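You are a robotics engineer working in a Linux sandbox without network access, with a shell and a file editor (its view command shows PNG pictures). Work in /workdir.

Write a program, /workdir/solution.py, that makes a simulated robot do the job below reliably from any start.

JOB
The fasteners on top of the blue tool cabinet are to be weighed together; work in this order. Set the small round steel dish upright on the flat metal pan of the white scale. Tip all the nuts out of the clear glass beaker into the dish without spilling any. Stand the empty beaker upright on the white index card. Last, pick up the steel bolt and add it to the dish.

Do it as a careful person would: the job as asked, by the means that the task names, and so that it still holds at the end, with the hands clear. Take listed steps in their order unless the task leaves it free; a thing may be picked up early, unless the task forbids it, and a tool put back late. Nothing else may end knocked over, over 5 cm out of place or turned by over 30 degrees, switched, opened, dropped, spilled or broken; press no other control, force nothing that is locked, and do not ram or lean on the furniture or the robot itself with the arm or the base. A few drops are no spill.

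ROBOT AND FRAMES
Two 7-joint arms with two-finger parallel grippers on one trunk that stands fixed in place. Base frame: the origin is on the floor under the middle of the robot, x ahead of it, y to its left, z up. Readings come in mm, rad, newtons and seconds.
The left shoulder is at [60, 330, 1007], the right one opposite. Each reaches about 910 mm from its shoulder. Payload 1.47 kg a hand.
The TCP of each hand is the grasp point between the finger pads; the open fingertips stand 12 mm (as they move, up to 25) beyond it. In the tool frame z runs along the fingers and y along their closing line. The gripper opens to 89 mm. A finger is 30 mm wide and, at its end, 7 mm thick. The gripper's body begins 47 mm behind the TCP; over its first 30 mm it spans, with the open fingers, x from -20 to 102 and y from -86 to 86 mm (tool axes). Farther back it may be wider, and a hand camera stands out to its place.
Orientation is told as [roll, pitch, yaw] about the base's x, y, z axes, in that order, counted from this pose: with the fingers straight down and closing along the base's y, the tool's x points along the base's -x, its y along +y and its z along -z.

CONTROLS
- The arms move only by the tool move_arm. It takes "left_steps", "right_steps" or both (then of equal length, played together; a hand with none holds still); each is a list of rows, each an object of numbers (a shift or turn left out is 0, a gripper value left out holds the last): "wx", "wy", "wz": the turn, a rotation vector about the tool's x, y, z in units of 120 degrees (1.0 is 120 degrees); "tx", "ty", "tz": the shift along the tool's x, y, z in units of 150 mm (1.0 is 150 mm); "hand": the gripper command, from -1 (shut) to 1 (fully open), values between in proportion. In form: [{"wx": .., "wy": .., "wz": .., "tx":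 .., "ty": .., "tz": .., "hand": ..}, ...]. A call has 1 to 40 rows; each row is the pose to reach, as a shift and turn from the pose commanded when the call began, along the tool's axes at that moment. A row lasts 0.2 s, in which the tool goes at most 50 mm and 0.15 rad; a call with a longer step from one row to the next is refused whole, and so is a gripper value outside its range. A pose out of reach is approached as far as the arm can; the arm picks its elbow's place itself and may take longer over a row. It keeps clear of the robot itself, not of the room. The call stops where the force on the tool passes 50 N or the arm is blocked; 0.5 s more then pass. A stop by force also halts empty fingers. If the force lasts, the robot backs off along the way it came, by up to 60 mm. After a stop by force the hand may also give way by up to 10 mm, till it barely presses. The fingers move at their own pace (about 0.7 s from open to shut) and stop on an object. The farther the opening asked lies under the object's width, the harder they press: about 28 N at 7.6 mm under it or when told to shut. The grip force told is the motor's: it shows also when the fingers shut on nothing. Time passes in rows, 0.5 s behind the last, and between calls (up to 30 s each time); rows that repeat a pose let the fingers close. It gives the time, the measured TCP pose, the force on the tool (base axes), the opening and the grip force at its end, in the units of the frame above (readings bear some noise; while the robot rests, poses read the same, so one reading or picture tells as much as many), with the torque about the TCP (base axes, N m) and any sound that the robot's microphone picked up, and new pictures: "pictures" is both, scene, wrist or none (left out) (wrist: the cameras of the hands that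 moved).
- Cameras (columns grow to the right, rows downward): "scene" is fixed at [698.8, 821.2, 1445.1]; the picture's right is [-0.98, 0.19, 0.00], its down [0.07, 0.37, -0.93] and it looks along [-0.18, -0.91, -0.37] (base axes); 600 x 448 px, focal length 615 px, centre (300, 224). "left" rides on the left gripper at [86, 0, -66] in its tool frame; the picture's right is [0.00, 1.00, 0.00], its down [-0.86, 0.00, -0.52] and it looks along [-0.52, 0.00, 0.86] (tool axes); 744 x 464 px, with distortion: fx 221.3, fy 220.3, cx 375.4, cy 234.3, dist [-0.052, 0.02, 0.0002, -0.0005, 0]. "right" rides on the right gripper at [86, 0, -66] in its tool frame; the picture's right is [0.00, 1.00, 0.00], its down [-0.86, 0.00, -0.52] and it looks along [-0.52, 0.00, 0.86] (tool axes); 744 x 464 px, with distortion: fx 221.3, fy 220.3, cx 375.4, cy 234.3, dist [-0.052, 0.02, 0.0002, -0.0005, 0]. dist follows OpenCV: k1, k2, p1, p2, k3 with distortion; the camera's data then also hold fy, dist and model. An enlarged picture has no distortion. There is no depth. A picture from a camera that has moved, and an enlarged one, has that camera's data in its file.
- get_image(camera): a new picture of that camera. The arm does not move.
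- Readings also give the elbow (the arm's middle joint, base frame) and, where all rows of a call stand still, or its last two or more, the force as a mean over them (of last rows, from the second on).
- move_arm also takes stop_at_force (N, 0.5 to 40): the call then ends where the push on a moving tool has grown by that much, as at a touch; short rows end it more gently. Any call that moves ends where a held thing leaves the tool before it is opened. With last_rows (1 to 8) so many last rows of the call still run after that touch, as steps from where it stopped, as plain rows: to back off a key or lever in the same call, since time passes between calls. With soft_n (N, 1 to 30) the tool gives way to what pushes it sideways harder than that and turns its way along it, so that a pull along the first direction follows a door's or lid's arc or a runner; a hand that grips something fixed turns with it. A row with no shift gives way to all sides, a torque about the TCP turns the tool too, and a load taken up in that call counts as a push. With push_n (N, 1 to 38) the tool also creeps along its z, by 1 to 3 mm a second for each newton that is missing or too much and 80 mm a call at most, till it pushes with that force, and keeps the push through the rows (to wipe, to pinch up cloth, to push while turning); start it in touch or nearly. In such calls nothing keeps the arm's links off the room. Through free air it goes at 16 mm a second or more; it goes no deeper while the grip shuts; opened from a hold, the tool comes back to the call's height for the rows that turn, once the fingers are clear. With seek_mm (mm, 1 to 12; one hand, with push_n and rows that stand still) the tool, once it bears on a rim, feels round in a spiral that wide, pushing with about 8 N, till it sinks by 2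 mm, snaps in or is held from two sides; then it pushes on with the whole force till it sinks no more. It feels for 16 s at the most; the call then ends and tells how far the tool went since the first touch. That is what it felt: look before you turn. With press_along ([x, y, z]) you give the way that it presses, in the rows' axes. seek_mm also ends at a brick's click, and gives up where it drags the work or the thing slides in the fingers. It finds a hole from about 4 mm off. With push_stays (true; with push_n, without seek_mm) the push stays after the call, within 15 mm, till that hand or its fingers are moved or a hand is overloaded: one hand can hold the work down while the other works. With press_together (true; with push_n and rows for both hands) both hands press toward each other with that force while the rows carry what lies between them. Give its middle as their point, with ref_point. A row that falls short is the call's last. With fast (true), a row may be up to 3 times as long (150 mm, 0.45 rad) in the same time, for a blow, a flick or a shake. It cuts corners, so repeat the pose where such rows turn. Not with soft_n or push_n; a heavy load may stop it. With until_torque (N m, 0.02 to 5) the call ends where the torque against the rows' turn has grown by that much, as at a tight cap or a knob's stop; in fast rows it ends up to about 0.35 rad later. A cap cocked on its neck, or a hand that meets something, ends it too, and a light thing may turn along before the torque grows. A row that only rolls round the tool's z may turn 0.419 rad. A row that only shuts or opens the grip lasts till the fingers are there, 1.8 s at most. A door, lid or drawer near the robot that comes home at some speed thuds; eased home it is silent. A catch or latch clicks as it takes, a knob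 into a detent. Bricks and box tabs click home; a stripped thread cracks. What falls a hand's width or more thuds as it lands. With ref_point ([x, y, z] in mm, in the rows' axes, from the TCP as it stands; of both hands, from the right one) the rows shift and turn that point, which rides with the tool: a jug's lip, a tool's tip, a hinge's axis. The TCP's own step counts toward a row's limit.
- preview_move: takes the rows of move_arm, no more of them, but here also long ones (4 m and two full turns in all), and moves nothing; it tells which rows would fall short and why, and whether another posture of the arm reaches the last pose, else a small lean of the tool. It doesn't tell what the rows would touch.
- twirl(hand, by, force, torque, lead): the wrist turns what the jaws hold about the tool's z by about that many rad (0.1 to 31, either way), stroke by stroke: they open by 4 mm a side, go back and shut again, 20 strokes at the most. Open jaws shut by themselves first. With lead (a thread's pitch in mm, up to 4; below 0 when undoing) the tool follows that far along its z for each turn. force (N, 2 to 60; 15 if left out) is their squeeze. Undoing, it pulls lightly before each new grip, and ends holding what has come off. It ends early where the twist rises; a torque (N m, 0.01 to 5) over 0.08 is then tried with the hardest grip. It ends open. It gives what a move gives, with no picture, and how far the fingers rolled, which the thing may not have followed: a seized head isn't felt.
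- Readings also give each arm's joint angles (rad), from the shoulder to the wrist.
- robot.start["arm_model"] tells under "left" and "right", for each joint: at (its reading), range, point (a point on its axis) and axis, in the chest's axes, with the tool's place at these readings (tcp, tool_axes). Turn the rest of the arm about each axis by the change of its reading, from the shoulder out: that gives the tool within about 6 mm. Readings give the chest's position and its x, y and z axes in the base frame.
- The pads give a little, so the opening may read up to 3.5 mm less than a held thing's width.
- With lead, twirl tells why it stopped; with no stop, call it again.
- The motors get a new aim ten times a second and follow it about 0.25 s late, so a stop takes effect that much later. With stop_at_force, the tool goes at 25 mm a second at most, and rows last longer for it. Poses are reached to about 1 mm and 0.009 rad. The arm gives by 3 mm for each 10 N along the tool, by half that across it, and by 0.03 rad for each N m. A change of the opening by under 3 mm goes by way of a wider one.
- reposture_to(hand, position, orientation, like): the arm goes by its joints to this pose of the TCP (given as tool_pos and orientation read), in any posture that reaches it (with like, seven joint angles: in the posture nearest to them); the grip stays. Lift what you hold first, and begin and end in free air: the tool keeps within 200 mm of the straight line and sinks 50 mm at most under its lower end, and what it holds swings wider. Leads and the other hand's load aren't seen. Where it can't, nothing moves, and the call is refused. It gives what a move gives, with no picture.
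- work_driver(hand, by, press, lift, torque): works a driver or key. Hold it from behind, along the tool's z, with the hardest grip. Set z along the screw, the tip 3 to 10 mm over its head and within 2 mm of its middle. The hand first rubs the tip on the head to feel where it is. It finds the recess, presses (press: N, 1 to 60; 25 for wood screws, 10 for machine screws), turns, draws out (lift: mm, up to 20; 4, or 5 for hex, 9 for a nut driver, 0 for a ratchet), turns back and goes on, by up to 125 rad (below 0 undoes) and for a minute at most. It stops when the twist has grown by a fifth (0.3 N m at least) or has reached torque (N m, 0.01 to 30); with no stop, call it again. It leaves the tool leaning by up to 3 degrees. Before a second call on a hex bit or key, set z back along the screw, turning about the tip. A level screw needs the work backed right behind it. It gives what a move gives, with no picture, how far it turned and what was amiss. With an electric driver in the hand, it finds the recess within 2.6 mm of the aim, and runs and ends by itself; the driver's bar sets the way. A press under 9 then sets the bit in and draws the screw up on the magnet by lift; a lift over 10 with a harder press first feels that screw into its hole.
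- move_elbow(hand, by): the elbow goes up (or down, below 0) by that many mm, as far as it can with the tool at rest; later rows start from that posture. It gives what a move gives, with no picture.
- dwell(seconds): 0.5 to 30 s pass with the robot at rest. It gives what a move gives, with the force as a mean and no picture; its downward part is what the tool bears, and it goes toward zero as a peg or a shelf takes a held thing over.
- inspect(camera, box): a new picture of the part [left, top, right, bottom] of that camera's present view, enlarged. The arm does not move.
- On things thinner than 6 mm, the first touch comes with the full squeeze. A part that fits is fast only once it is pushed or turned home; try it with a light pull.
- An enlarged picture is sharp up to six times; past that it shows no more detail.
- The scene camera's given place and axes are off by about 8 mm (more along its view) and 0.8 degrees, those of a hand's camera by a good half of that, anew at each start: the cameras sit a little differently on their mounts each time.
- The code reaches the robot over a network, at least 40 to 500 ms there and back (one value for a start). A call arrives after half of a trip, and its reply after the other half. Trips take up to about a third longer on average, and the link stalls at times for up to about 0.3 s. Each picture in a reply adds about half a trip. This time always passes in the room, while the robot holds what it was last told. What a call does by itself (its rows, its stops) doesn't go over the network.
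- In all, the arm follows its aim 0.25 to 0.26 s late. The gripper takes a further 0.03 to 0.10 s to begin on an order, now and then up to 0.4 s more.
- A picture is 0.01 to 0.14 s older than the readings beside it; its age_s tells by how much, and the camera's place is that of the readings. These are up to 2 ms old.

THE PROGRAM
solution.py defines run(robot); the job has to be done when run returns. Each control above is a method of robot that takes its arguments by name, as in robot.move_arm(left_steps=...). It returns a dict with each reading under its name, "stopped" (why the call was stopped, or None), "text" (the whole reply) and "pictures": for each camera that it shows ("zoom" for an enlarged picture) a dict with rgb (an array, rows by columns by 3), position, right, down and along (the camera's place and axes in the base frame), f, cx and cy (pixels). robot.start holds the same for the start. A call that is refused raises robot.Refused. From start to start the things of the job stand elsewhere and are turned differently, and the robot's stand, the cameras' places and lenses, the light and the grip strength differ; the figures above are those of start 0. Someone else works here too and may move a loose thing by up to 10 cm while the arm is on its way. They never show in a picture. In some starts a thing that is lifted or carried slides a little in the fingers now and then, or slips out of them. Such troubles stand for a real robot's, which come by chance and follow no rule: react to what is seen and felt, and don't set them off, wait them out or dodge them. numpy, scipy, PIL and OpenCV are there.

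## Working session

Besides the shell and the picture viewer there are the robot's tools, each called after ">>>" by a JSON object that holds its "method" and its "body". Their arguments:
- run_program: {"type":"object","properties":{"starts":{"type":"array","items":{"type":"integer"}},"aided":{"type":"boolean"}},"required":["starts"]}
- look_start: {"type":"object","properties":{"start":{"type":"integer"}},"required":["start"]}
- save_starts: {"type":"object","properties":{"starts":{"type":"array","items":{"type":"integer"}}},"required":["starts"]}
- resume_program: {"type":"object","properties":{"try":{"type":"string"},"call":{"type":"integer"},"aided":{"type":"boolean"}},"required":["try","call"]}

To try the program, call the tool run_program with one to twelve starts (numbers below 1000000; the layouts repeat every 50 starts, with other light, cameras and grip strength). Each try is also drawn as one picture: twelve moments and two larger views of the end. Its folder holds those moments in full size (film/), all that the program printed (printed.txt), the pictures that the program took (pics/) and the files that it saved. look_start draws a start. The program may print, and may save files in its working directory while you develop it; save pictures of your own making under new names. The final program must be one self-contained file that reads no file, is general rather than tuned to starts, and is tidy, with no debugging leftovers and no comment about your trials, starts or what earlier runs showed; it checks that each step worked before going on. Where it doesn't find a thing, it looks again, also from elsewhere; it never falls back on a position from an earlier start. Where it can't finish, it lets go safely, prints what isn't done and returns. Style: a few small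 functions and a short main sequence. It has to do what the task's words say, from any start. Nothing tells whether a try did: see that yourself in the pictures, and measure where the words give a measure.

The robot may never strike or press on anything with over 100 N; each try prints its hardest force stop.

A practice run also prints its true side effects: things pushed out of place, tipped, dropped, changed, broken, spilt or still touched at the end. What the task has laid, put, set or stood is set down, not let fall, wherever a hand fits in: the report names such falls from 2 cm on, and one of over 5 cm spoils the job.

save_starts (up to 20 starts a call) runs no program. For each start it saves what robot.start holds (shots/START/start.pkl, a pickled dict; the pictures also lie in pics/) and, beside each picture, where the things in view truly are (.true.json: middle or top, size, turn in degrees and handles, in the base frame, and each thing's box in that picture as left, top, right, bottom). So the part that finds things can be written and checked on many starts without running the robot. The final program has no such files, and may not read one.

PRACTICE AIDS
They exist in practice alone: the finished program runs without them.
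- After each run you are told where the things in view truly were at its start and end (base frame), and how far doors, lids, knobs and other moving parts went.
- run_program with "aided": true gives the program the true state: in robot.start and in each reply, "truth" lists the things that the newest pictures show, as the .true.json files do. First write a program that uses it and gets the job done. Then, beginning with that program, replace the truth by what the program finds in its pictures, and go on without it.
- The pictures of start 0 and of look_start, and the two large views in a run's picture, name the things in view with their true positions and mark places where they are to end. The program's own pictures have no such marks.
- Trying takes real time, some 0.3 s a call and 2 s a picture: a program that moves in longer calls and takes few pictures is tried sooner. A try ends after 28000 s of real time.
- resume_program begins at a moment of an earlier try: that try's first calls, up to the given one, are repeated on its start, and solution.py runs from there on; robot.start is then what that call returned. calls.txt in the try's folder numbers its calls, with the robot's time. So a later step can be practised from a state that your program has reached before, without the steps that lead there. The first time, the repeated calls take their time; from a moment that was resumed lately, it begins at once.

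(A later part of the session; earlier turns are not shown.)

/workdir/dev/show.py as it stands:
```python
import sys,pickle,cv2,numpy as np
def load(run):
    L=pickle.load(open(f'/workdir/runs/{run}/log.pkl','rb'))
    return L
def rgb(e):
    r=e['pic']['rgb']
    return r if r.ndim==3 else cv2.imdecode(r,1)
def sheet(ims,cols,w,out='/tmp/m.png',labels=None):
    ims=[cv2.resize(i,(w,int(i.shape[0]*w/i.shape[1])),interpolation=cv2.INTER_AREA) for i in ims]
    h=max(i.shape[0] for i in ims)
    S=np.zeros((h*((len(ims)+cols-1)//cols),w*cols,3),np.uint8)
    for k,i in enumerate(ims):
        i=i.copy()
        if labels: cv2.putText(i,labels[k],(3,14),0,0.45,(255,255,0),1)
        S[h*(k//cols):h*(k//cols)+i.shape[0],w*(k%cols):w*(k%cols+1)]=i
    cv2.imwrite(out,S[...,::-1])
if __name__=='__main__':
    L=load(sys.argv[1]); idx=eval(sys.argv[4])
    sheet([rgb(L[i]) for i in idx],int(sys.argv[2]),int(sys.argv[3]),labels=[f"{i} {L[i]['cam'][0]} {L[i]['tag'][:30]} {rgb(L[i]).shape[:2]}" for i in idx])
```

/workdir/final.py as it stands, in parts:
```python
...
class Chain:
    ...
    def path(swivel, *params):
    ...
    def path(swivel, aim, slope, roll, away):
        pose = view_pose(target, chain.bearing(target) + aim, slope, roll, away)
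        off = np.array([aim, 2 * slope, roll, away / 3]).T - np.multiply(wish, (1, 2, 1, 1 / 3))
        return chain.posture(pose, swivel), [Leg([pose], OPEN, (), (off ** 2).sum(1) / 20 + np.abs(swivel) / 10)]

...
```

View /workdir/runs/016_start127/film.png

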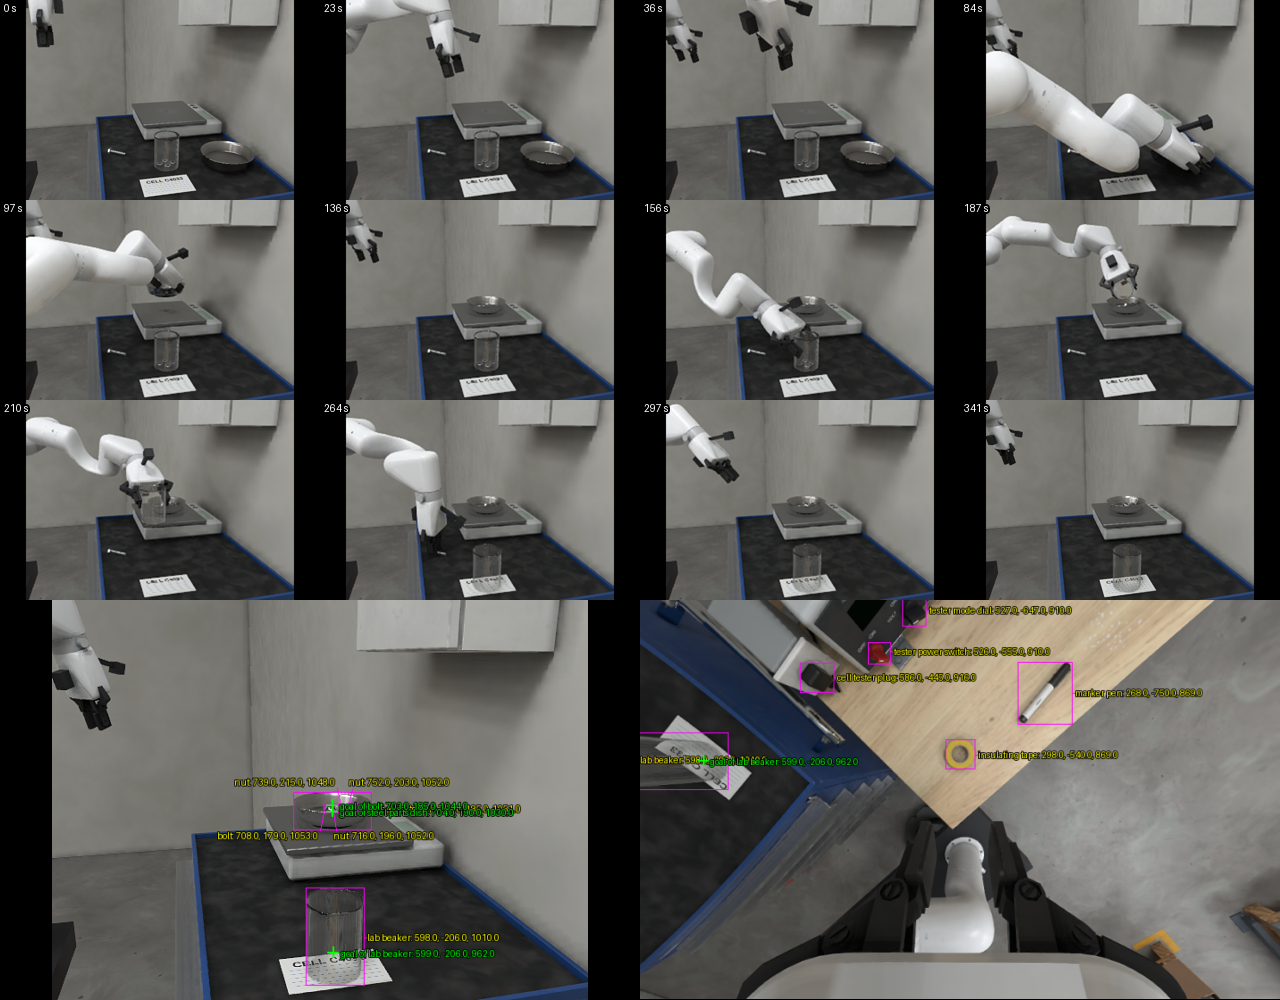

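>>> {"method": "run_program", "body": {"starts": [30,31,32,33,34,35,36,37,38,39], "aided": false}}

```text
start 30: the program ran to its end; ended at 273 s after 119 calls; force stops 0; side effects: none; picture: runs/017_start30/film.png
truly, at the start (base frame, mm): steel parts dish middle [763.0, -110.0, 981.0], turned 175.0 degrees; bench scale pan top [558.0, 177.0, 1031.0], turned -90.0 degrees; lab beaker middle [478.0, -125.0, 1007.0], turned 90.0 degrees; card top [567.0, -239.0, 962.0], turned -2.0 degrees; bolt middle [516.0, 9.0, 969.0], turned 8.0 degrees; nut dish top [763.0, -110.0, 974.0], turned 175.0 degrees; index card middle [567.0, -239.0, 961.0], turned -178.0 degrees; bench scale middle [590.0, 177.0, 996.0], turned 90.0 degrees
truly, at the end (base frame, mm): steel parts dish middle [558.0, 177.0, 1052.0], turned -151.0 degrees; bench scale pan top [558.0, 177.0, 1031.0], turned -90.0 degrees; lab beaker middle [567.0, -241.0, 1010.0], turned 84.0 degrees; nut middle [526.0, 218.0, 1053.0], turned -131.0 degrees; nut middle [554.0, 203.0, 1053.0], turned 148.0 degrees; nut middle [559.0, 171.0, 1049.0], turned -65.0 degrees; nut middle [560.0, 224.0, 1049.0], turned 167.0 degrees; card top [567.0, -239.0, 962.0], turned -2.0 degrees; bolt middle [558.0, 191.0, 1053.0], turned 1.0 degrees; nut dish top [558.0, 177.0, 1045.0], turned -151.0 degrees; insulating tape middle [248.0, -590.0, 869.0], turned -90.0 degrees; tester power switch middle [476.0, -605.0, 910.0], turned to -30.0 degrees (shut -30.0, open 30.0); cell tester plug middle [536.0, -495.0, 916.0], turned -90.0 degrees; tester mode dial middle [476.0, -697.0, 910.0], turned to -66.0 degrees (shut -66.0, open 66.0); marker pen middle [218.0, -800.0, 869.0], turned -82.0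 degrees
truly, parts that move: tester power switch turns from -30 (shut) to 30 (open) degrees: -30 at the start, -30 to -30 on the way, -30 at the end; tester mode dial turns from -66 (shut) to 66 (open) degrees: -66 at the start, -66 to -66 on the way, -66 at the end; scale power key slides from 0 (shut) to 2 (open) mm: -0 at the start, -0 to -0 on the way, -0 at the end; scale tare key slides from 0 (shut) to 2 (open) mm: -0 at the start, -0 to -0 on the way, -0 at the end; top tool cabinet drawer slides from 0 (shut) to 375 (open) mm: 0 at the start, 0 to 0 on the way, 0 at the end; first aid cabinet door turns from 0 (shut) to 105 (open) degrees: 0 at the start, 0 to 0 on the way, 0 at the end; second tool cabinet drawer slides from 0 (shut) to 375 (open) mm: 0 at the start, 0 to 0 on the way, 0 at the end; third tool cabinet drawer slides from 0 (shut) to 375 (open) mm: 0 at the start, 0 to 0 on the way, 0 at the end

start 31: the program ran to its end; ended at 282 s after 120 calls; force stops 0; side effects: none; picture: runs/017_start31/film.png
truly, at the start (base frame, mm): steel parts dish middle [771.0, -101.0, 981.0], turned 92.0 degrees; bench scale pan top [714.0, 140.0, 1031.0], turned -90.0 degrees; lab beaker middle [634.0, -162.0, 1007.0], turned 90.0 degrees; card top [760.0, -290.0, 962.0], turned 83.0 degrees; bolt middle [542.0, 120.0, 969.0], turned 135.0 degrees; nut dish top [771.0, -101.0, 974.0], turned 92.0 degrees
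truly, at the end (base frame, mm): steel parts dish middle [714.0, 139.0, 1052.0], turned 81.0 degrees; bench scale pan top [714.0, 140.0, 1031.0], turned -90.0 degrees; lab beaker middle [759.0, -293.0, 1010.0], turned 96.0 degrees; nut middle [691.0, 116.0, 1049.0], turned -70.0 degrees; nut middle [709.0, 88.0, 1049.0], turned -162.0 degrees; card top [759.0, -290.0, 962.0], turned 82.0 degrees; bolt middle [718.0, 148.0, 1052.0], turned 148.0 degrees; nut dish top [714.0, 139.0, 1045.0], turned 81.0 degrees; insulating tape middle [298.0, -590.0, 869.0], turned -90.0 degrees; tester power switch middle [526.0, -605.0, 910.0], turned to -30.0 degrees (shut -30.0, open 30.0); cell tester plug middle [586.0, -495.0, 916.0], turned -90.0 degrees; tester mode dial middle [527.0, -697.0, 910.0], turned to -66.0 degrees (shut -66.0, open 66.0); marker pen middle [268.0, -800.0, 869.0], turned -82.0 degrees
truly, parts that move: tester power switch turns from -30 (shut) to 30 (open) degrees: -30 at the start, -30 to -30 on the way, -30 at the end; tester mode dial turns from -66 (shut) to 66 (open) degrees: -66 at the start, -66 to -66 on the way, -66 at the end; scale power key slides from 0 (shut) to 2 (open) mm: -0 at the start, -0 to -0 on the way, -0 at the end; top tool cabinet drawer slides from 0 (shut) to 375 (open) mm: 0 at the start, 0 to 0 on the way, 0 at the end; scale tare key slides from 0 (shut) to 2 (open) mm: -0 at the start, -0 to -0 on the way, -0 at the end; first aid cabinet door turns from 0 (shut) to 105 (open) degrees: 0 at the start, 0 to 0 on the way, 0 at the end; second tool cabinet drawer slides from 0 (shut) to 375 (open) mm: 0 at the start, 0 to 0 on the way, 0 at the end; third tool cabinet drawer slides from 0 (shut) to 375 (open) mm: 0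 at the start, 0 to 0 on the way, 0 at the end

start 32: the program ran to its end; ended at 375 s after 158 calls; force stops 0; side effects: none; picture: runs/017_start32/film.png
truly, at the start (base frame, mm): steel parts dish middle [699.0, -132.0, 981.0], turned -10.0 degrees; bench scale pan top [568.0, 290.0, 1030.0], turned -90.0 degrees; lab beaker middle [488.0, -12.0, 1007.0], turned 90.0 degrees; card top [488.0, -130.0, 962.0], turned -94.0 degrees; bolt middle [583.0, 34.0, 969.0], turned -30.0 degrees; nut dish top [699.0, -132.0, 974.0], turned -10.0 degrees; insulating tape middle [298.0, -440.0, 869.0], turned -90.0 degrees; marker pen middle [268.0, -650.0, 869.0], turned -82.0 degrees; index card middle [488.0, -130.0, 961.0], turned 90.0 degrees; tester mode dial middle [527.0, -547.0, 910.0], turned to -66.0 degrees (shut -66.0, open 66.0); bench scale middle [600.0, 290.0, 995.0], turned 90.0 degrees; tester power switch middle [526.0, -455.0, 910.0], turned to -30.0 degrees (shut -30.0, open 30.0)
truly, at the end (base frame, mm): steel parts dish middle [564.0, 288.0, 1051.0], turned 45.0 degrees; bench scale pan top [568.0, 290.0, 1030.0], turned -90.0 degrees; lab beaker middle [486.0, -132.0, 1010.0], turned 90.0 degrees; nut middle [580.0, 289.0, 1052.0], turned 39.0 degrees; nut middle [560.0, 305.0, 1048.0], turned -11.0 degrees; nut middle [584.0, 246.0, 1048.0], turned 20.0 degrees; nut middle [537.0, 316.0, 1048.0], turned 4.0 degrees; card top [488.0, -130.0, 962.0], turned -94.0 degrees; bolt middle [567.0, 273.0, 1051.0], turned -11.0 degrees; nut dish top [564.0, 288.0, 1044.0], turned 45.0 degrees; insulating tape middle [298.0, -440.0, 869.0], turned -90.0 degrees; marker pen middle [268.0, -650.0, 869.0], turned -82.0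 degrees; tester mode dial middle [527.0, -547.0, 910.0], turned to -66.0 degrees (shut -66.0, open 66.0); tester power switch middle [526.0, -455.0, 910.0], turned to -30.0 degrees (shut -30.0, open 30.0); tester start button middle [531.0, -625.0, 910.0], slid to -0.0 (shut 0.0, open 4.0); tester print button middle [531.0, -675.0, 910.0], slid to -0.0 (shut 0.0, open 4.0)
truly, parts that move: tester mode dial turns from -66 (shut) to 66 (open) degrees: -66 at the start, -66 to -66 on the way, -66 at the end; tester power switch turns from -30 (shut) to 30 (open) degrees: -30 at the start, -30 to -30 on the way, -30 at the end; tester start button slides from 0 (shut) to 4 (open) mm: -0 at the start, -0 to -0 on the way, -0 at the end; tester print button slides from 0 (shut) to 4 (open) mm: -0 at the start, -0 to -0 on the way, -0 at the end; scale power key slides from 0 (shut) to 2 (open) mm: -0 at the start, -0 to -0 on the way, -0 at the end; scale tare key slides from 0 (shut) to 2 (open) mm: -0 at the start, -0 to -0 on the way, -0 at the end; top tool cabinet drawer slides from 0 (shut) to 375 (open) mm: 0 at the start, 0 to 0 on the way, 0 at the end; first aid cabinet door turns from 0 (shut) to 105 (open) degrees: 0 at the start, 0 to 0 on the way, 0 at the end
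Looking again: the beaker has slid too far down in the fingers

start 33: the program ran to its end; ended at 339 s after 146 calls; force stops 0; side effects: none; picture: runs/017_start33/film.png
truly, at the start (base frame, mm): steel parts dish middle [747.0, -198.0, 981.0], turned 97.0 degrees; bench scale pan top [688.0, 190.0, 1030.0], turned -90.0 degrees; lab beaker middle [608.0, -112.0, 1007.0], turned 90.0 degrees; card top [564.0, -235.0, 962.0], turned 8.0 degrees; bolt middle [729.0, -7.0, 969.0], turned 66.0 degrees; nut dish top [747.0, -198.0, 974.0], turned 97.0 degrees
truly, at the end (base frame, mm): steel parts dish middle [679.0, 188.0, 1051.0], turned 140.0 degrees; bench scale pan top [688.0, 190.0, 1030.0], turned -90.0 degrees; lab beaker middle [563.0, -237.0, 1010.0], turned 52.0 degrees; nut middle [729.0, 197.0, 1048.0], turned -56.0 degrees; nut middle [679.0, 170.0, 1048.0], turned 154.0 degrees; nut middle [723.0, 177.0, 1048.0], turned -66.0 degrees; nut middle [663.0, 237.0, 1048.0], turned 165.0 degrees; card top [564.0, -235.0, 962.0], turned 8.0 degrees; bolt middle [667.0, 214.0, 1050.0], turned 65.0 degrees; nut dish top [679.0, 188.0, 1044.0], turned 140.0 degrees; insulating tape middle [298.0, -540.0, 869.0], turned -90.0 degrees; tester power switch middle [526.0, -555.0, 910.0], turned to -30.0 degrees (shut -30.0, open 30.0); marker pen middle [268.0, -750.0, 869.0], turned -82.0 degrees; tester mode dial middle [527.0, -647.0, 910.0], turned to -66.0 degrees (shut -66.0, open 66.0); cell tester plug middle [586.0, -445.0, 916.0], turned -90.0 degrees
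truly, parts that move: tester power switch turns from -30 (shut) to 30 (open) degrees: -30 at the start, -30 to -30 on the way, -30 at the end; tester mode dial turns from -66 (shut) to 66 (open) degrees: -66 at the start, -66 to -66 on the way, -66 at the end; scale power key slides from 0 (shut) to 2 (open) mm: -0 at the start, -0 to -0 on the way, -0 at the end; scale tare key slides from 0 (shut) to 2 (open) mm: -0 at the start, -0 to -0 on the way, -0 at the end; top tool cabinet drawer slides from 0 (shut) to 375 (open) mm: 0 at the start, 0 to 0 on the way, 0 at the end; first aid cabinet door turns from 0 (shut) to 105 (open) degrees: 0 at the start, 0 to 0 on the way, 0 at the end; second tool cabinet drawer slides from 0 (shut) to 375 (open) mm: 0 at the start, 0 to 0 on the way, 0 at the end; third tool cabinet drawer slides from 0 (shut) to 375 (open) mm: 0 at the start, 0 to 0 on the way, 0 at the end
Looking again: the dish is no longer where it was

start 34: the program ran to its end; ended at 309 s after 120 calls; force stops 0; side effects: none; picture: runs/017_start34/film.png
truly, at the start (base frame, mm): steel parts dish middle [785.0, -18.0, 981.0], turned 165.0 degrees; bench scale pan top [675.0, 290.0, 1030.0], turned -90.0 degrees; lab beaker middle [595.0, -12.0, 1007.0], turned 90.0 degrees; card top [766.0, -152.0, 962.0], turned -2.0 degrees; bolt middle [631.0, 69.0, 969.0], turned 126.0 degrees; nut dish top [785.0, -18.0, 974.0], turned 165.0 degrees; cell tester plug middle [586.0, -345.0, 916.0], turned -90.0 degrees
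truly, at the end (base frame, mm): steel parts dish middle [673.0, 291.0, 1051.0], turned 177.0 degrees; bench scale pan top [675.0, 290.0, 1030.0], turned -90.0 degrees; lab beaker middle [767.0, -152.0, 1010.0], turned 102.0 degrees; nut middle [676.0, 238.0, 1048.0], turned -68.0 degrees; nut middle [672.0, 300.0, 1048.0], turned -142.0 degrees; nut middle [663.0, 283.0, 1048.0], turned 177.0 degrees; card top [766.0, -152.0, 962.0], turned -2.0 degrees; bolt middle [675.0, 289.0, 1058.0], turned 137.0 degrees; nut dish top [673.0, 291.0, 1044.0], turned 177.0 degrees; insulating tape middle [298.0, -440.0, 869.0], turned -90.0 degrees; marker pen middle [268.0, -650.0, 869.0], turned -82.0 degrees; tester mode dial middle [527.0, -547.0, 910.0], turned to -66.0 degrees (shut -66.0, open 66.0); tester power switch middle [526.0, -455.0, 910.0], turned to -30.0 degrees (shut -30.0, open 30.0); tester start button middle [531.0, -625.0, 910.0], slid to -0.0 (shut 0.0, open 4.0); tester print button middle [531.0, -675.0, 910.0], slid to -0.0 (shut 0.0, open 4.0)
truly, parts that move: tester mode dial turns from -66 (shut) to 66 (open) degrees: -66 at the start, -66 to -66 on the way, -66 at the end; tester power switch turns from -30 (shut) to 30 (open) degrees: -30 at the start, -30 to -30 on the way, -30 at the end; tester start button slides from 0 (shut) to 4 (open) mm: -0 at the start, -0 to -0 on the way, -0 at the end; tester print button slides from 0 (shut) to 4 (open) mm: -0 at the start, -0 to -0 on the way, -0 at the end; scale power key slides from 0 (shut) to 2 (open) mm: -0 at the start, -0 to -0 on the way, -0 at the end; top tool cabinet drawer slides from 0 (shut) to 375 (open) mm: 0 at the start, 0 to 0 on the way, 0 at the end; scale tare key slides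 from 0 (shut) to 2 (open) mm: -0 at the start, -0 to -0 on the way, -0 at the end; first aid cabinet door turns from 0 (shut) to 105 (open) degrees: 0 at the start, 0 to 0 on the way, 0 at the end

start 35: the program ran to its end; ended at 280 s after 120 calls; force stops 0; side effects: none; picture: runs/017_start35/film.png
truly, at the start (base frame, mm): steel parts dish middle [794.0, -141.0, 981.0], turned -93.0 degrees; bench scale pan top [688.0, 290.0, 1030.0], turned -90.0 degrees; lab beaker middle [608.0, -12.0, 1007.0], turned 90.0 degrees; card top [548.0, -145.0, 962.0], turned -12.0 degrees; bolt middle [491.0, 183.0, 969.0], turned 179.0 degrees; nut dish top [794.0, -141.0, 974.0], turned -93.0 degrees; index card middle [548.0, -145.0, 961.0], turned 172.0 degrees; cell tester plug middle [586.0, -345.0, 916.0], turned -90.0 degrees
truly, at the end (base frame, mm): steel parts dish middle [664.0, 267.0, 1051.0], turned -49.0 degrees; bench scale pan top [688.0, 290.0, 1030.0], turned -90.0 degrees; lab beaker middle [550.0, -144.0, 1010.0], turned 49.0 degrees; nut middle [682.0, 307.0, 1052.0], turned 139.0 degrees; nut middle [634.0, 313.0, 1052.0], turned 148.0 degrees; nut middle [647.0, 317.0, 1048.0], turned -146.0 degrees; nut middle [683.0, 239.0, 1048.0], turned 74.0 degrees; card top [548.0, -145.0, 962.0], turned -12.0 degrees; bolt middle [666.0, 266.0, 1053.0], turned 162.0 degrees; nut dish top [664.0, 267.0, 1044.0], turned -49.0 degrees; insulating tape middle [298.0, -440.0, 869.0], turned -90.0 degrees; marker pen middle [268.0, -650.0, 869.0], turned -82.0 degrees; tester mode dial middle [527.0, -547.0, 910.0], turned to -66.0 degrees (shut -66.0, open 66.0); tester power switch middle [526.0, -455.0, 910.0], turned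 to -30.0 degrees (shut -30.0, open 30.0); tester start button middle [531.0, -625.0, 910.0], slid to -0.0 (shut 0.0, open 4.0); tester print button middle [531.0, -675.0, 910.0], slid to -0.0 (shut 0.0, open 4.0)
truly, parts that move: tester mode dial turns from -66 (shut) to 66 (open) degrees: -66 at the start, -66 to -66 on the way, -66 at the end; tester power switch turns from -30 (shut) to 30 (open) degrees: -30 at the start, -30 to -30 on the way, -30 at the end; tester start button slides from 0 (shut) to 4 (open) mm: -0 at the start, -0 to -0 on the way, -0 at the end; tester print button slides from 0 (shut) to 4 (open) mm: -0 at the start, -0 to -0 on the way, -0 at the end; top tool cabinet drawer slides from 0 (shut) to 375 (open) mm: 0 at the start, 0 to 0 on the way, 0 at the end; scale power key slides from 0 (shut) to 2 (open) mm: -0 at the start, -0 to -0 on the way, -0 at the end; scale tare key slides from 0 (shut) to 2 (open) mm: -0 at the start, -0 to -0 on the way, -0 at the end; first aid cabinet door turns from 0 (shut) to 105 (open) degrees: 0 at the start, 0 to 0 on the way, 0 at the end

start 36: the program ran to its end; ended at 388 s after 159 calls; force stops 0; side effects: none; picture: runs/017_start36/film.png
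truly, at the start (base frame, mm): steel parts dish middle [772.0, -197.0, 981.0], turned -49.0 degrees; bench scale pan top [677.0, 190.0, 1030.0], turned -90.0 degrees; lab beaker middle [597.0, -112.0, 1007.0], turned 90.0 degrees; card top [582.0, -224.0, 962.0], turned -159.0 degrees; bolt middle [756.0, -50.0, 969.0], turned -45.0 degrees; nut dish top [772.0, -197.0, 974.0], turned -49.0 degrees; index card middle [582.0, -224.0, 961.0], turned 25.0 degrees
truly, at the end (base frame, mm): steel parts dish middle [669.0, 182.0, 1051.0], turned -22.0 degrees; bench scale pan top [677.0, 190.0, 1030.0], turned -90.0 degrees; lab beaker middle [579.0, -224.0, 1010.0], turned 78.0 degrees; nut middle [643.0, 215.0, 1048.0], turned -99.0 degrees; nut middle [680.0, 184.0, 1048.0], turned 114.0 degrees; nut middle [641.0, 182.0, 1052.0], turned -125.0 degrees; nut middle [657.0, 180.0, 1048.0], turned 164.0 degrees; card top [582.0, -224.0, 962.0], turned -159.0 degrees; bolt middle [670.0, 186.0, 1058.0], turned -34.0 degrees; nut dish top [669.0, 182.0, 1044.0], turned -22.0 degrees; insulating tape middle [298.0, -540.0, 869.0], turned -90.0 degrees; tester power switch middle [526.0, -555.0, 910.0], turned to -30.0 degrees (shut -30.0, open 30.0); marker pen middle [268.0, -750.0, 869.0], turned -82.0 degrees; tester mode dial middle [527.0, -647.0, 910.0], turned to -66.0 degrees (shut -66.0, open 66.0); cell tester plug middle [586.0, -445.0, 916.0], turned -90.0 degrees
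truly, parts that move: tester power switch turns from -30 (shut) to 30 (open) degrees: -30 at the start, -30 to -30 on the way, -30 at the end; tester mode dial turns from -66 (shut) to 66 (open) degrees: -66 at the start, -66 to -66 on the way, -66 at the end; scale power key slides from 0 (shut) to 2 (open) mm: -0 at the start, -0 to -0 on the way, -0 at the end; scale tare key slides from 0 (shut) to 2 (open) mm: -0 at the start, -0 to -0 on the way, -0 at the end; top tool cabinet drawer slides from 0 (shut) to 375 (open) mm: 0 at the start, 0 to 0 on the way, 0 at the end; first aid cabinet door turns from 0 (shut) to 105 (open) degrees: 0 at the start, 0 to 0 on the way, 0 at the end; second tool cabinet drawer slides from 0 (shut) to 375 (open) mm: 0 at the start, 0 to 0 on the way, 0 at the end; third tool cabinet drawer slides from 0 (shut) to 375 (open) mm: 0 at the start, 0 to 0 on the way, 0 at the end
Looking again: no clear way on with the beaker in hand

start 37: the program ran to its end; ended at 272 s after 120 calls; force stops 0; side effects: none; picture: runs/017_start37/film.png
truly, at the start (base frame, mm): steel parts dish middle [688.0, -135.0, 981.0], turned -110.0 degrees; bench scale pan top [608.0, 227.0, 1031.0], turned -90.0 degrees; lab beaker middle [528.0, -75.0, 1007.0], turned 90.0 degrees; card top [525.0, -220.0, 962.0], turned 103.0 degrees; bolt middle [596.0, 57.0, 969.0], turned 155.0 degrees; nut dish top [688.0, -135.0, 974.0], turned -110.0 degrees; index card middle [525.0, -220.0, 961.0], turned -73.0 degrees; bench scale middle [640.0, 227.0, 996.0], turned 90.0 degrees
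truly, at the end (base frame, mm): steel parts dish middle [604.0, 226.0, 1052.0], turned -96.0 degrees; bench scale pan top [608.0, 227.0, 1031.0], turned -90.0 degrees; lab beaker middle [523.0, -220.0, 1010.0], turned 86.0 degrees; nut middle [589.0, 275.0, 1049.0], turned -94.0 degrees; nut middle [603.0, 217.0, 1049.0], turned -180.0 degrees; nut middle [635.0, 184.0, 1049.0], turned -10.0 degrees; nut middle [559.0, 257.0, 1053.0], turned -125.0 degrees; card top [525.0, -220.0, 962.0], turned 103.0 degrees; bolt middle [603.0, 221.0, 1059.0], turned 90.0 degrees; nut dish top [604.0, 226.0, 1045.0], turned -96.0 degrees; insulating tape middle [298.0, -540.0, 869.0], turned -90.0 degrees; tester power switch middle [526.0, -555.0, 910.0], turned to -30.0 degrees (shut -30.0, open 30.0); marker pen middle [268.0, -750.0, 869.0], turned -82.0 degrees; tester mode dial middle [527.0, -647.0, 910.0], turned to -66.0 degrees (shut -66.0, open 66.0); cell tester plug middle [586.0, -445.0, 916.0], turned -90.0 degrees
truly, parts that move: tester power switch turns from -30 (shut) to 30 (open) degrees: -30 at the start, -30 to -30 on the way, -30 at the end; tester mode dial turns from -66 (shut) to 66 (open) degrees: -66 at the start, -66 to -66 on the way, -66 at the end; scale power key slides from 0 (shut) to 2 (open) mm: -0 at the start, -0 to -0 on the way, -0 at the end; scale tare key slides from 0 (shut) to 2 (open) mm: -0 at the start, -0 to -0 on the way, -0 at the end; top tool cabinet drawer slides from 0 (shut) to 375 (open) mm: 0 at the start, 0 to 0 on the way, 0 at the end; first aid cabinet door turns from 0 (shut) to 105 (open) degrees: 0 at the start, 0 to 0 on the way, 0 at the end; second tool cabinet drawer slides from 0 (shut) to 375 (open) mm: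 0 at the start, 0 to 0 on the way, 0 at the end; third tool cabinet drawer slides from 0 (shut) to 375 (open) mm: 0 at the start, 0 to 0 on the way, 0 at the end

start 38: the program ran to its end; ended at 269 s after 120 calls; force stops 0; side effects: none; picture: runs/017_start38/film.png
truly, at the start (base frame, mm): steel parts dish middle [744.0, -240.0, 981.0], turned 106.0 degrees; bench scale pan top [658.0, 190.0, 1030.0], turned -90.0 degrees; lab beaker middle [578.0, -112.0, 1007.0], turned 90.0 degrees; card top [535.0, -230.0, 962.0], turned -17.0 degrees; bolt middle [652.0, 7.0, 969.0], turned 139.0 degrees; nut dish top [744.0, -240.0, 974.0], turned 106.0 degrees; index card middle [535.0, -230.0, 961.0], turned 167.0 degrees
truly, at the end (base frame, mm): steel parts dish middle [649.0, 186.0, 1051.0], turned 153.0 degrees; bench scale pan top [658.0, 190.0, 1030.0], turned -90.0 degrees; lab beaker middle [533.0, -231.0, 1010.0], turned 84.0 degrees; nut middle [668.0, 187.0, 1048.0], turned -3.0 degrees; nut middle [631.0, 152.0, 1048.0], turned -86.0 degrees; nut middle [650.0, 150.0, 1052.0], turned -149.0 degrees; nut middle [636.0, 168.0, 1048.0], turned -28.0 degrees; card top [535.0, -230.0, 962.0], turned -17.0 degrees; bolt middle [647.0, 175.0, 1050.0], turned 152.0 degrees; nut dish top [649.0, 186.0, 1044.0], turned 153.0 degrees; insulating tape middle [248.0, -540.0, 869.0], turned -90.0 degrees; tester power switch middle [476.0, -555.0, 910.0], turned to -30.0 degrees (shut -30.0, open 30.0); tester mode dial middle [477.0, -647.0, 910.0], turned to -66.0 degrees (shut -66.0, open 66.0); cell tester plug middle [536.0, -445.0, 916.0], turned -90.0 degrees; marker pen middle [218.0, -750.0, 869.0], turned -82.0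 degrees; tester start button middle [481.0, -725.0, 910.0], slid to -0.0 (shut 0.0, open 4.0)
truly, parts that move: tester power switch turns from -30 (shut) to 30 (open) degrees: -30 at the start, -30 to -30 on the way, -30 at the end; tester mode dial turns from -66 (shut) to 66 (open) degrees: -66 at the start, -66 to -66 on the way, -66 at the end; tester start button slides from 0 (shut) to 4 (open) mm: -0 at the start, -0 to -0 on the way, -0 at the end; scale power key slides from 0 (shut) to 2 (open) mm: -0 at the start, -0 to -0 on the way, -0 at the end; top tool cabinet drawer slides from 0 (shut) to 375 (open) mm: 0 at the start, 0 to 0 on the way, 0 at the end; scale tare key slides from 0 (shut) to 2 (open) mm: -0 at the start, -0 to -0 on the way, -0 at the end; first aid cabinet door turns from 0 (shut) to 105 (open) degrees: 0 at the start, 0 to 0 on the way, 0 at the end; second tool cabinet drawer slides from 0 (shut) to 375 (open) mm: 0 at the start, 0 to 0 on the way, 0 at the end

start 39: the program ran to its end; ended at 333 s after 142 calls; force stops 0; side effects: none; picture: runs/017_start39/film.png
truly, at the start (base frame, mm): steel parts dish middle [784.0, -61.0, 981.0], turned -96.0 degrees; bench scale pan top [690.0, 240.0, 1030.0], turned -90.0 degrees; lab beaker middle [610.0, -62.0, 1007.0], turned 90.0 degrees; card top [545.0, -222.0, 962.0], turned -3.0 degrees; bolt middle [501.0, 27.0, 969.0], turned 95.0 degrees; nut dish top [784.0, -61.0, 974.0], turned -96.0 degrees; index card middle [545.0, -222.0, 961.0], turned -179.0 degrees
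truly, at the end (base frame, mm): steel parts dish middle [677.0, 223.0, 1051.0], turned -66.0 degrees; bench scale pan top [690.0, 240.0, 1030.0], turned -90.0 degrees; lab beaker middle [541.0, -221.0, 1010.0], turned 27.0 degrees; nut middle [644.0, 238.0, 1048.0], turned -69.0 degrees; nut middle [661.0, 221.0, 1048.0], turned -15.0 degrees; nut middle [635.0, 254.0, 1052.0], turned -19.0 degrees; nut middle [646.0, 264.0, 1048.0], turned 37.0 degrees; card top [545.0, -221.0, 962.0], turned -3.0 degrees; bolt middle [679.0, 230.0, 1051.0], turned 91.0 degrees; nut dish top [677.0, 223.0, 1044.0], turned -66.0 degrees; insulating tape middle [298.0, -490.0, 869.0], turned -90.0 degrees; marker pen middle [268.0, -700.0, 869.0], turned -82.0 degrees; tester power switch middle [526.0, -505.0, 910.0], turned to -30.0 degrees (shut -30.0, open 30.0); tester mode dial middle [526.0, -597.0, 910.0], turned to -66.0 degrees (shut -66.0, open 66.0); tester start button middle [531.0, -675.0, 910.0], slid to -0.0 (shut 0.0, open 4.0)
truly, parts that move: tester power switch turns from -30 (shut) to 30 (open) degrees: -30 at the start, -30 to -30 on the way, -30 at the end; tester mode dial turns from -66 (shut) to 66 (open) degrees: -66 at the start, -66 to -66 on the way, -66 at the end; tester start button slides from 0 (shut) to 4 (open) mm: -0 at the start, -0 to -0 on the way, -0 at the end; scale power key slides from 0 (shut) to 2 (open) mm: -0 at the start, -0 to -0 on the way, -0 at the end; top tool cabinet drawer slides from 0 (shut) to 375 (open) mm: 0 at the start, 0 to 0 on the way, 0 at the end; scale tare key slides from 0 (shut) to 2 (open) mm: -0 at the start, -0 to -0 on the way, -0 at the end; first aid cabinet door turns from 0 (shut) to 105 (open)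 degrees: 0 at the start, 0 to 0 on the way, 0 at the end; second tool cabinet drawer slides from 0 (shut) to 375 (open) mm: 0 at the start, 0 to 0 on the way, 0 at the end
Looking again: the dish is no longer where it was
```

```bash
cd /workdir; cat runs/017_start31/pics/$(ls runs/017_start31/pics | grep json | tail -1); cat > dev/dishes.py <<'E'
"""python3 dev/dishes.py RUN x y [RUN x y ...] : the dish as the last hand pictures show it"""
import sys,glob,json,cv2,numpy as np
sys.path.insert(0,'/workdir/dev')
from show import sheet
ims=[];lab=[]
a=sys.argv[1:]
for run,x,y in zip(a[::3],a[1::3],a[2::3]):
    P=np.array([float(x),float(y),1050]); c=[]
    for f in sorted(glob.glob(f'/workdir/runs/{run}/pics/*_zoom.json'))[-9:]:
        d=json.load(open(f)); d=d.get('camera',d) if 'position' not in d else d
        v=P-d['position']; z=v@d['along']
        u=np.array([d['cx']+d['f']*(v@d['right'])/z,d['cy']+d['f']*(v@d['down'])/z]); r=int(d['f']*95/z)
        if z>0 and r<u[0]<744-r and r*.6<u[1]<330: c.append((-v[2]/np.linalg.norm(v)**2,f,u,r))
    for _,f,u,r in sorted(c,key=lambda t:-t[0])[:4]:
        ims.append(cv2.resize(cv2.getRectSubPix(cv2.imread(f[:-4]+'png')[...,::-1].copy(),(2*r,2*r),tuple(map(float,u))),(300,300),interpolation=cv2.INTER_CUBIC)); lab.append(run+' '+f[-13:-10])
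    while len(ims)%4: ims.append(np.zeros((300,300,3),np.uint8)); lab.append('')
sheet(ims,4,300,labels=lab)
E
python3 dev/dishes.py 017_start31 714 139 017_start34 673 291
```

```text
{"position": [627.4, -25.9, 1297.4], "right": [0.4704, -0.8825, 0.0031], "down": [-0.8481, -0.451, 0.2782], "along": [-0.2441, -0.1336, -0.9606], "f": 211.9, "cx": 373.7, "cy": 233.3, "age_s": 0.042}
```

View /tmp/m.png

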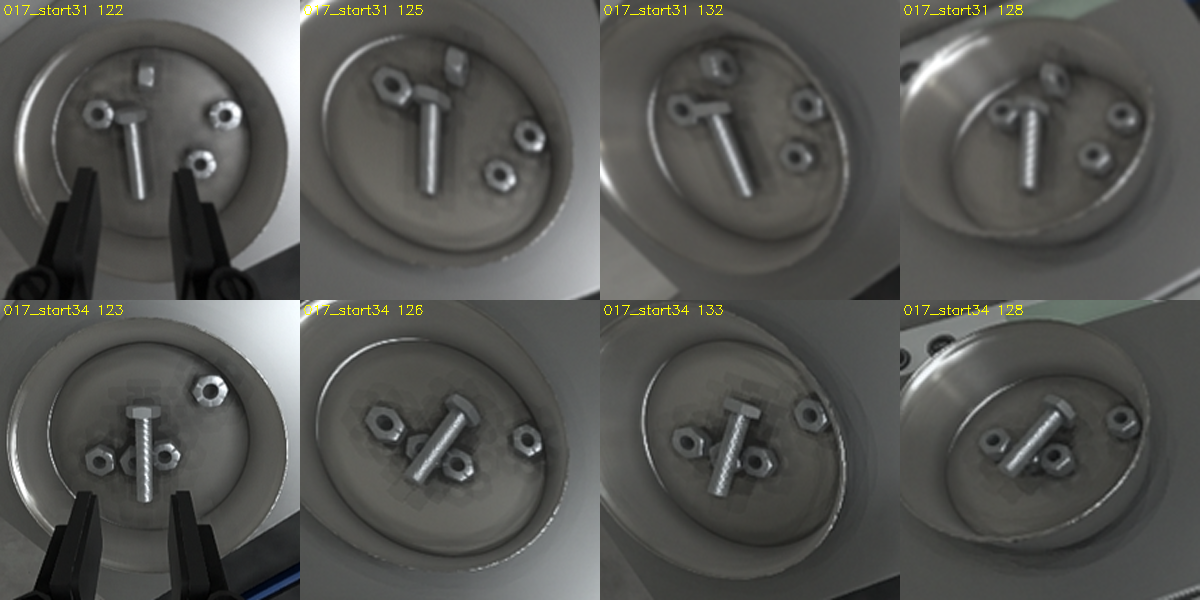

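```bash
cd /workdir && sed -n 44,100p runs/017_start36/calls.txt | cut -c1-160; cat runs/017_start36/printed.txt
```

```text
44 131.3 s reposture_to
45 133.2 s move_arm
46 133.4 s inspect
47 136.1 s move_arm
48 136.3 s inspect
49 138.6 s move_arm
50 138.8 s inspect
51 140.9 s move_arm
52 142.2 s move_arm
53 142.4 s inspect
54 144.5 s move_arm
55 147.4 s move_arm
56 147.6 s inspect
57 153.1 s move_arm
58 153.3 s inspect
59 157.0 s move_arm
60 157.2 s inspect
61 161.4 s move_arm
62 161.6 s inspect
63 164.1 s move_arm
64 166.7 s move_arm
65 171.6 s move_arm
66 174.1 s move_arm
67 179.6 s move_arm
68 179.9 s inspect
69 182.8 s move_arm
70 183.0 s inspect
71 186.0 s move_arm
72 186.2 s inspect
73 188.3 s move_arm
74 190.0 s move_arm
75 197.3 s move_arm
76 202.2 s move_arm
77 205.7 s move_arm
78 206.8 s move_arm
79 208.7 s move_arm
80 211.8 s move_arm
81 214.3 s reposture_to
82 214.6 s inspect
83 217.0 s reposture_to
84 217.2 s inspect
85 220.7 s reposture_to
86 220.9 s inspect
87 223.5 s reposture_to
88 223.8 s inspect
89 227.0 s reposture_to
90 230.3 s reposture_to
91 230.5 s inspect
92 233.8 s reposture_to
93 234.1 s inspect
94 236.7 s reposture_to
95 236.9 s inspect
96 238.9 s reposture_to
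97 239.2 s inspect
98 264.4 s reposture_to
99 266.1 s move_arm
100 266.3 s inspect
Looking again: no clear way on with the beaker in hand
```

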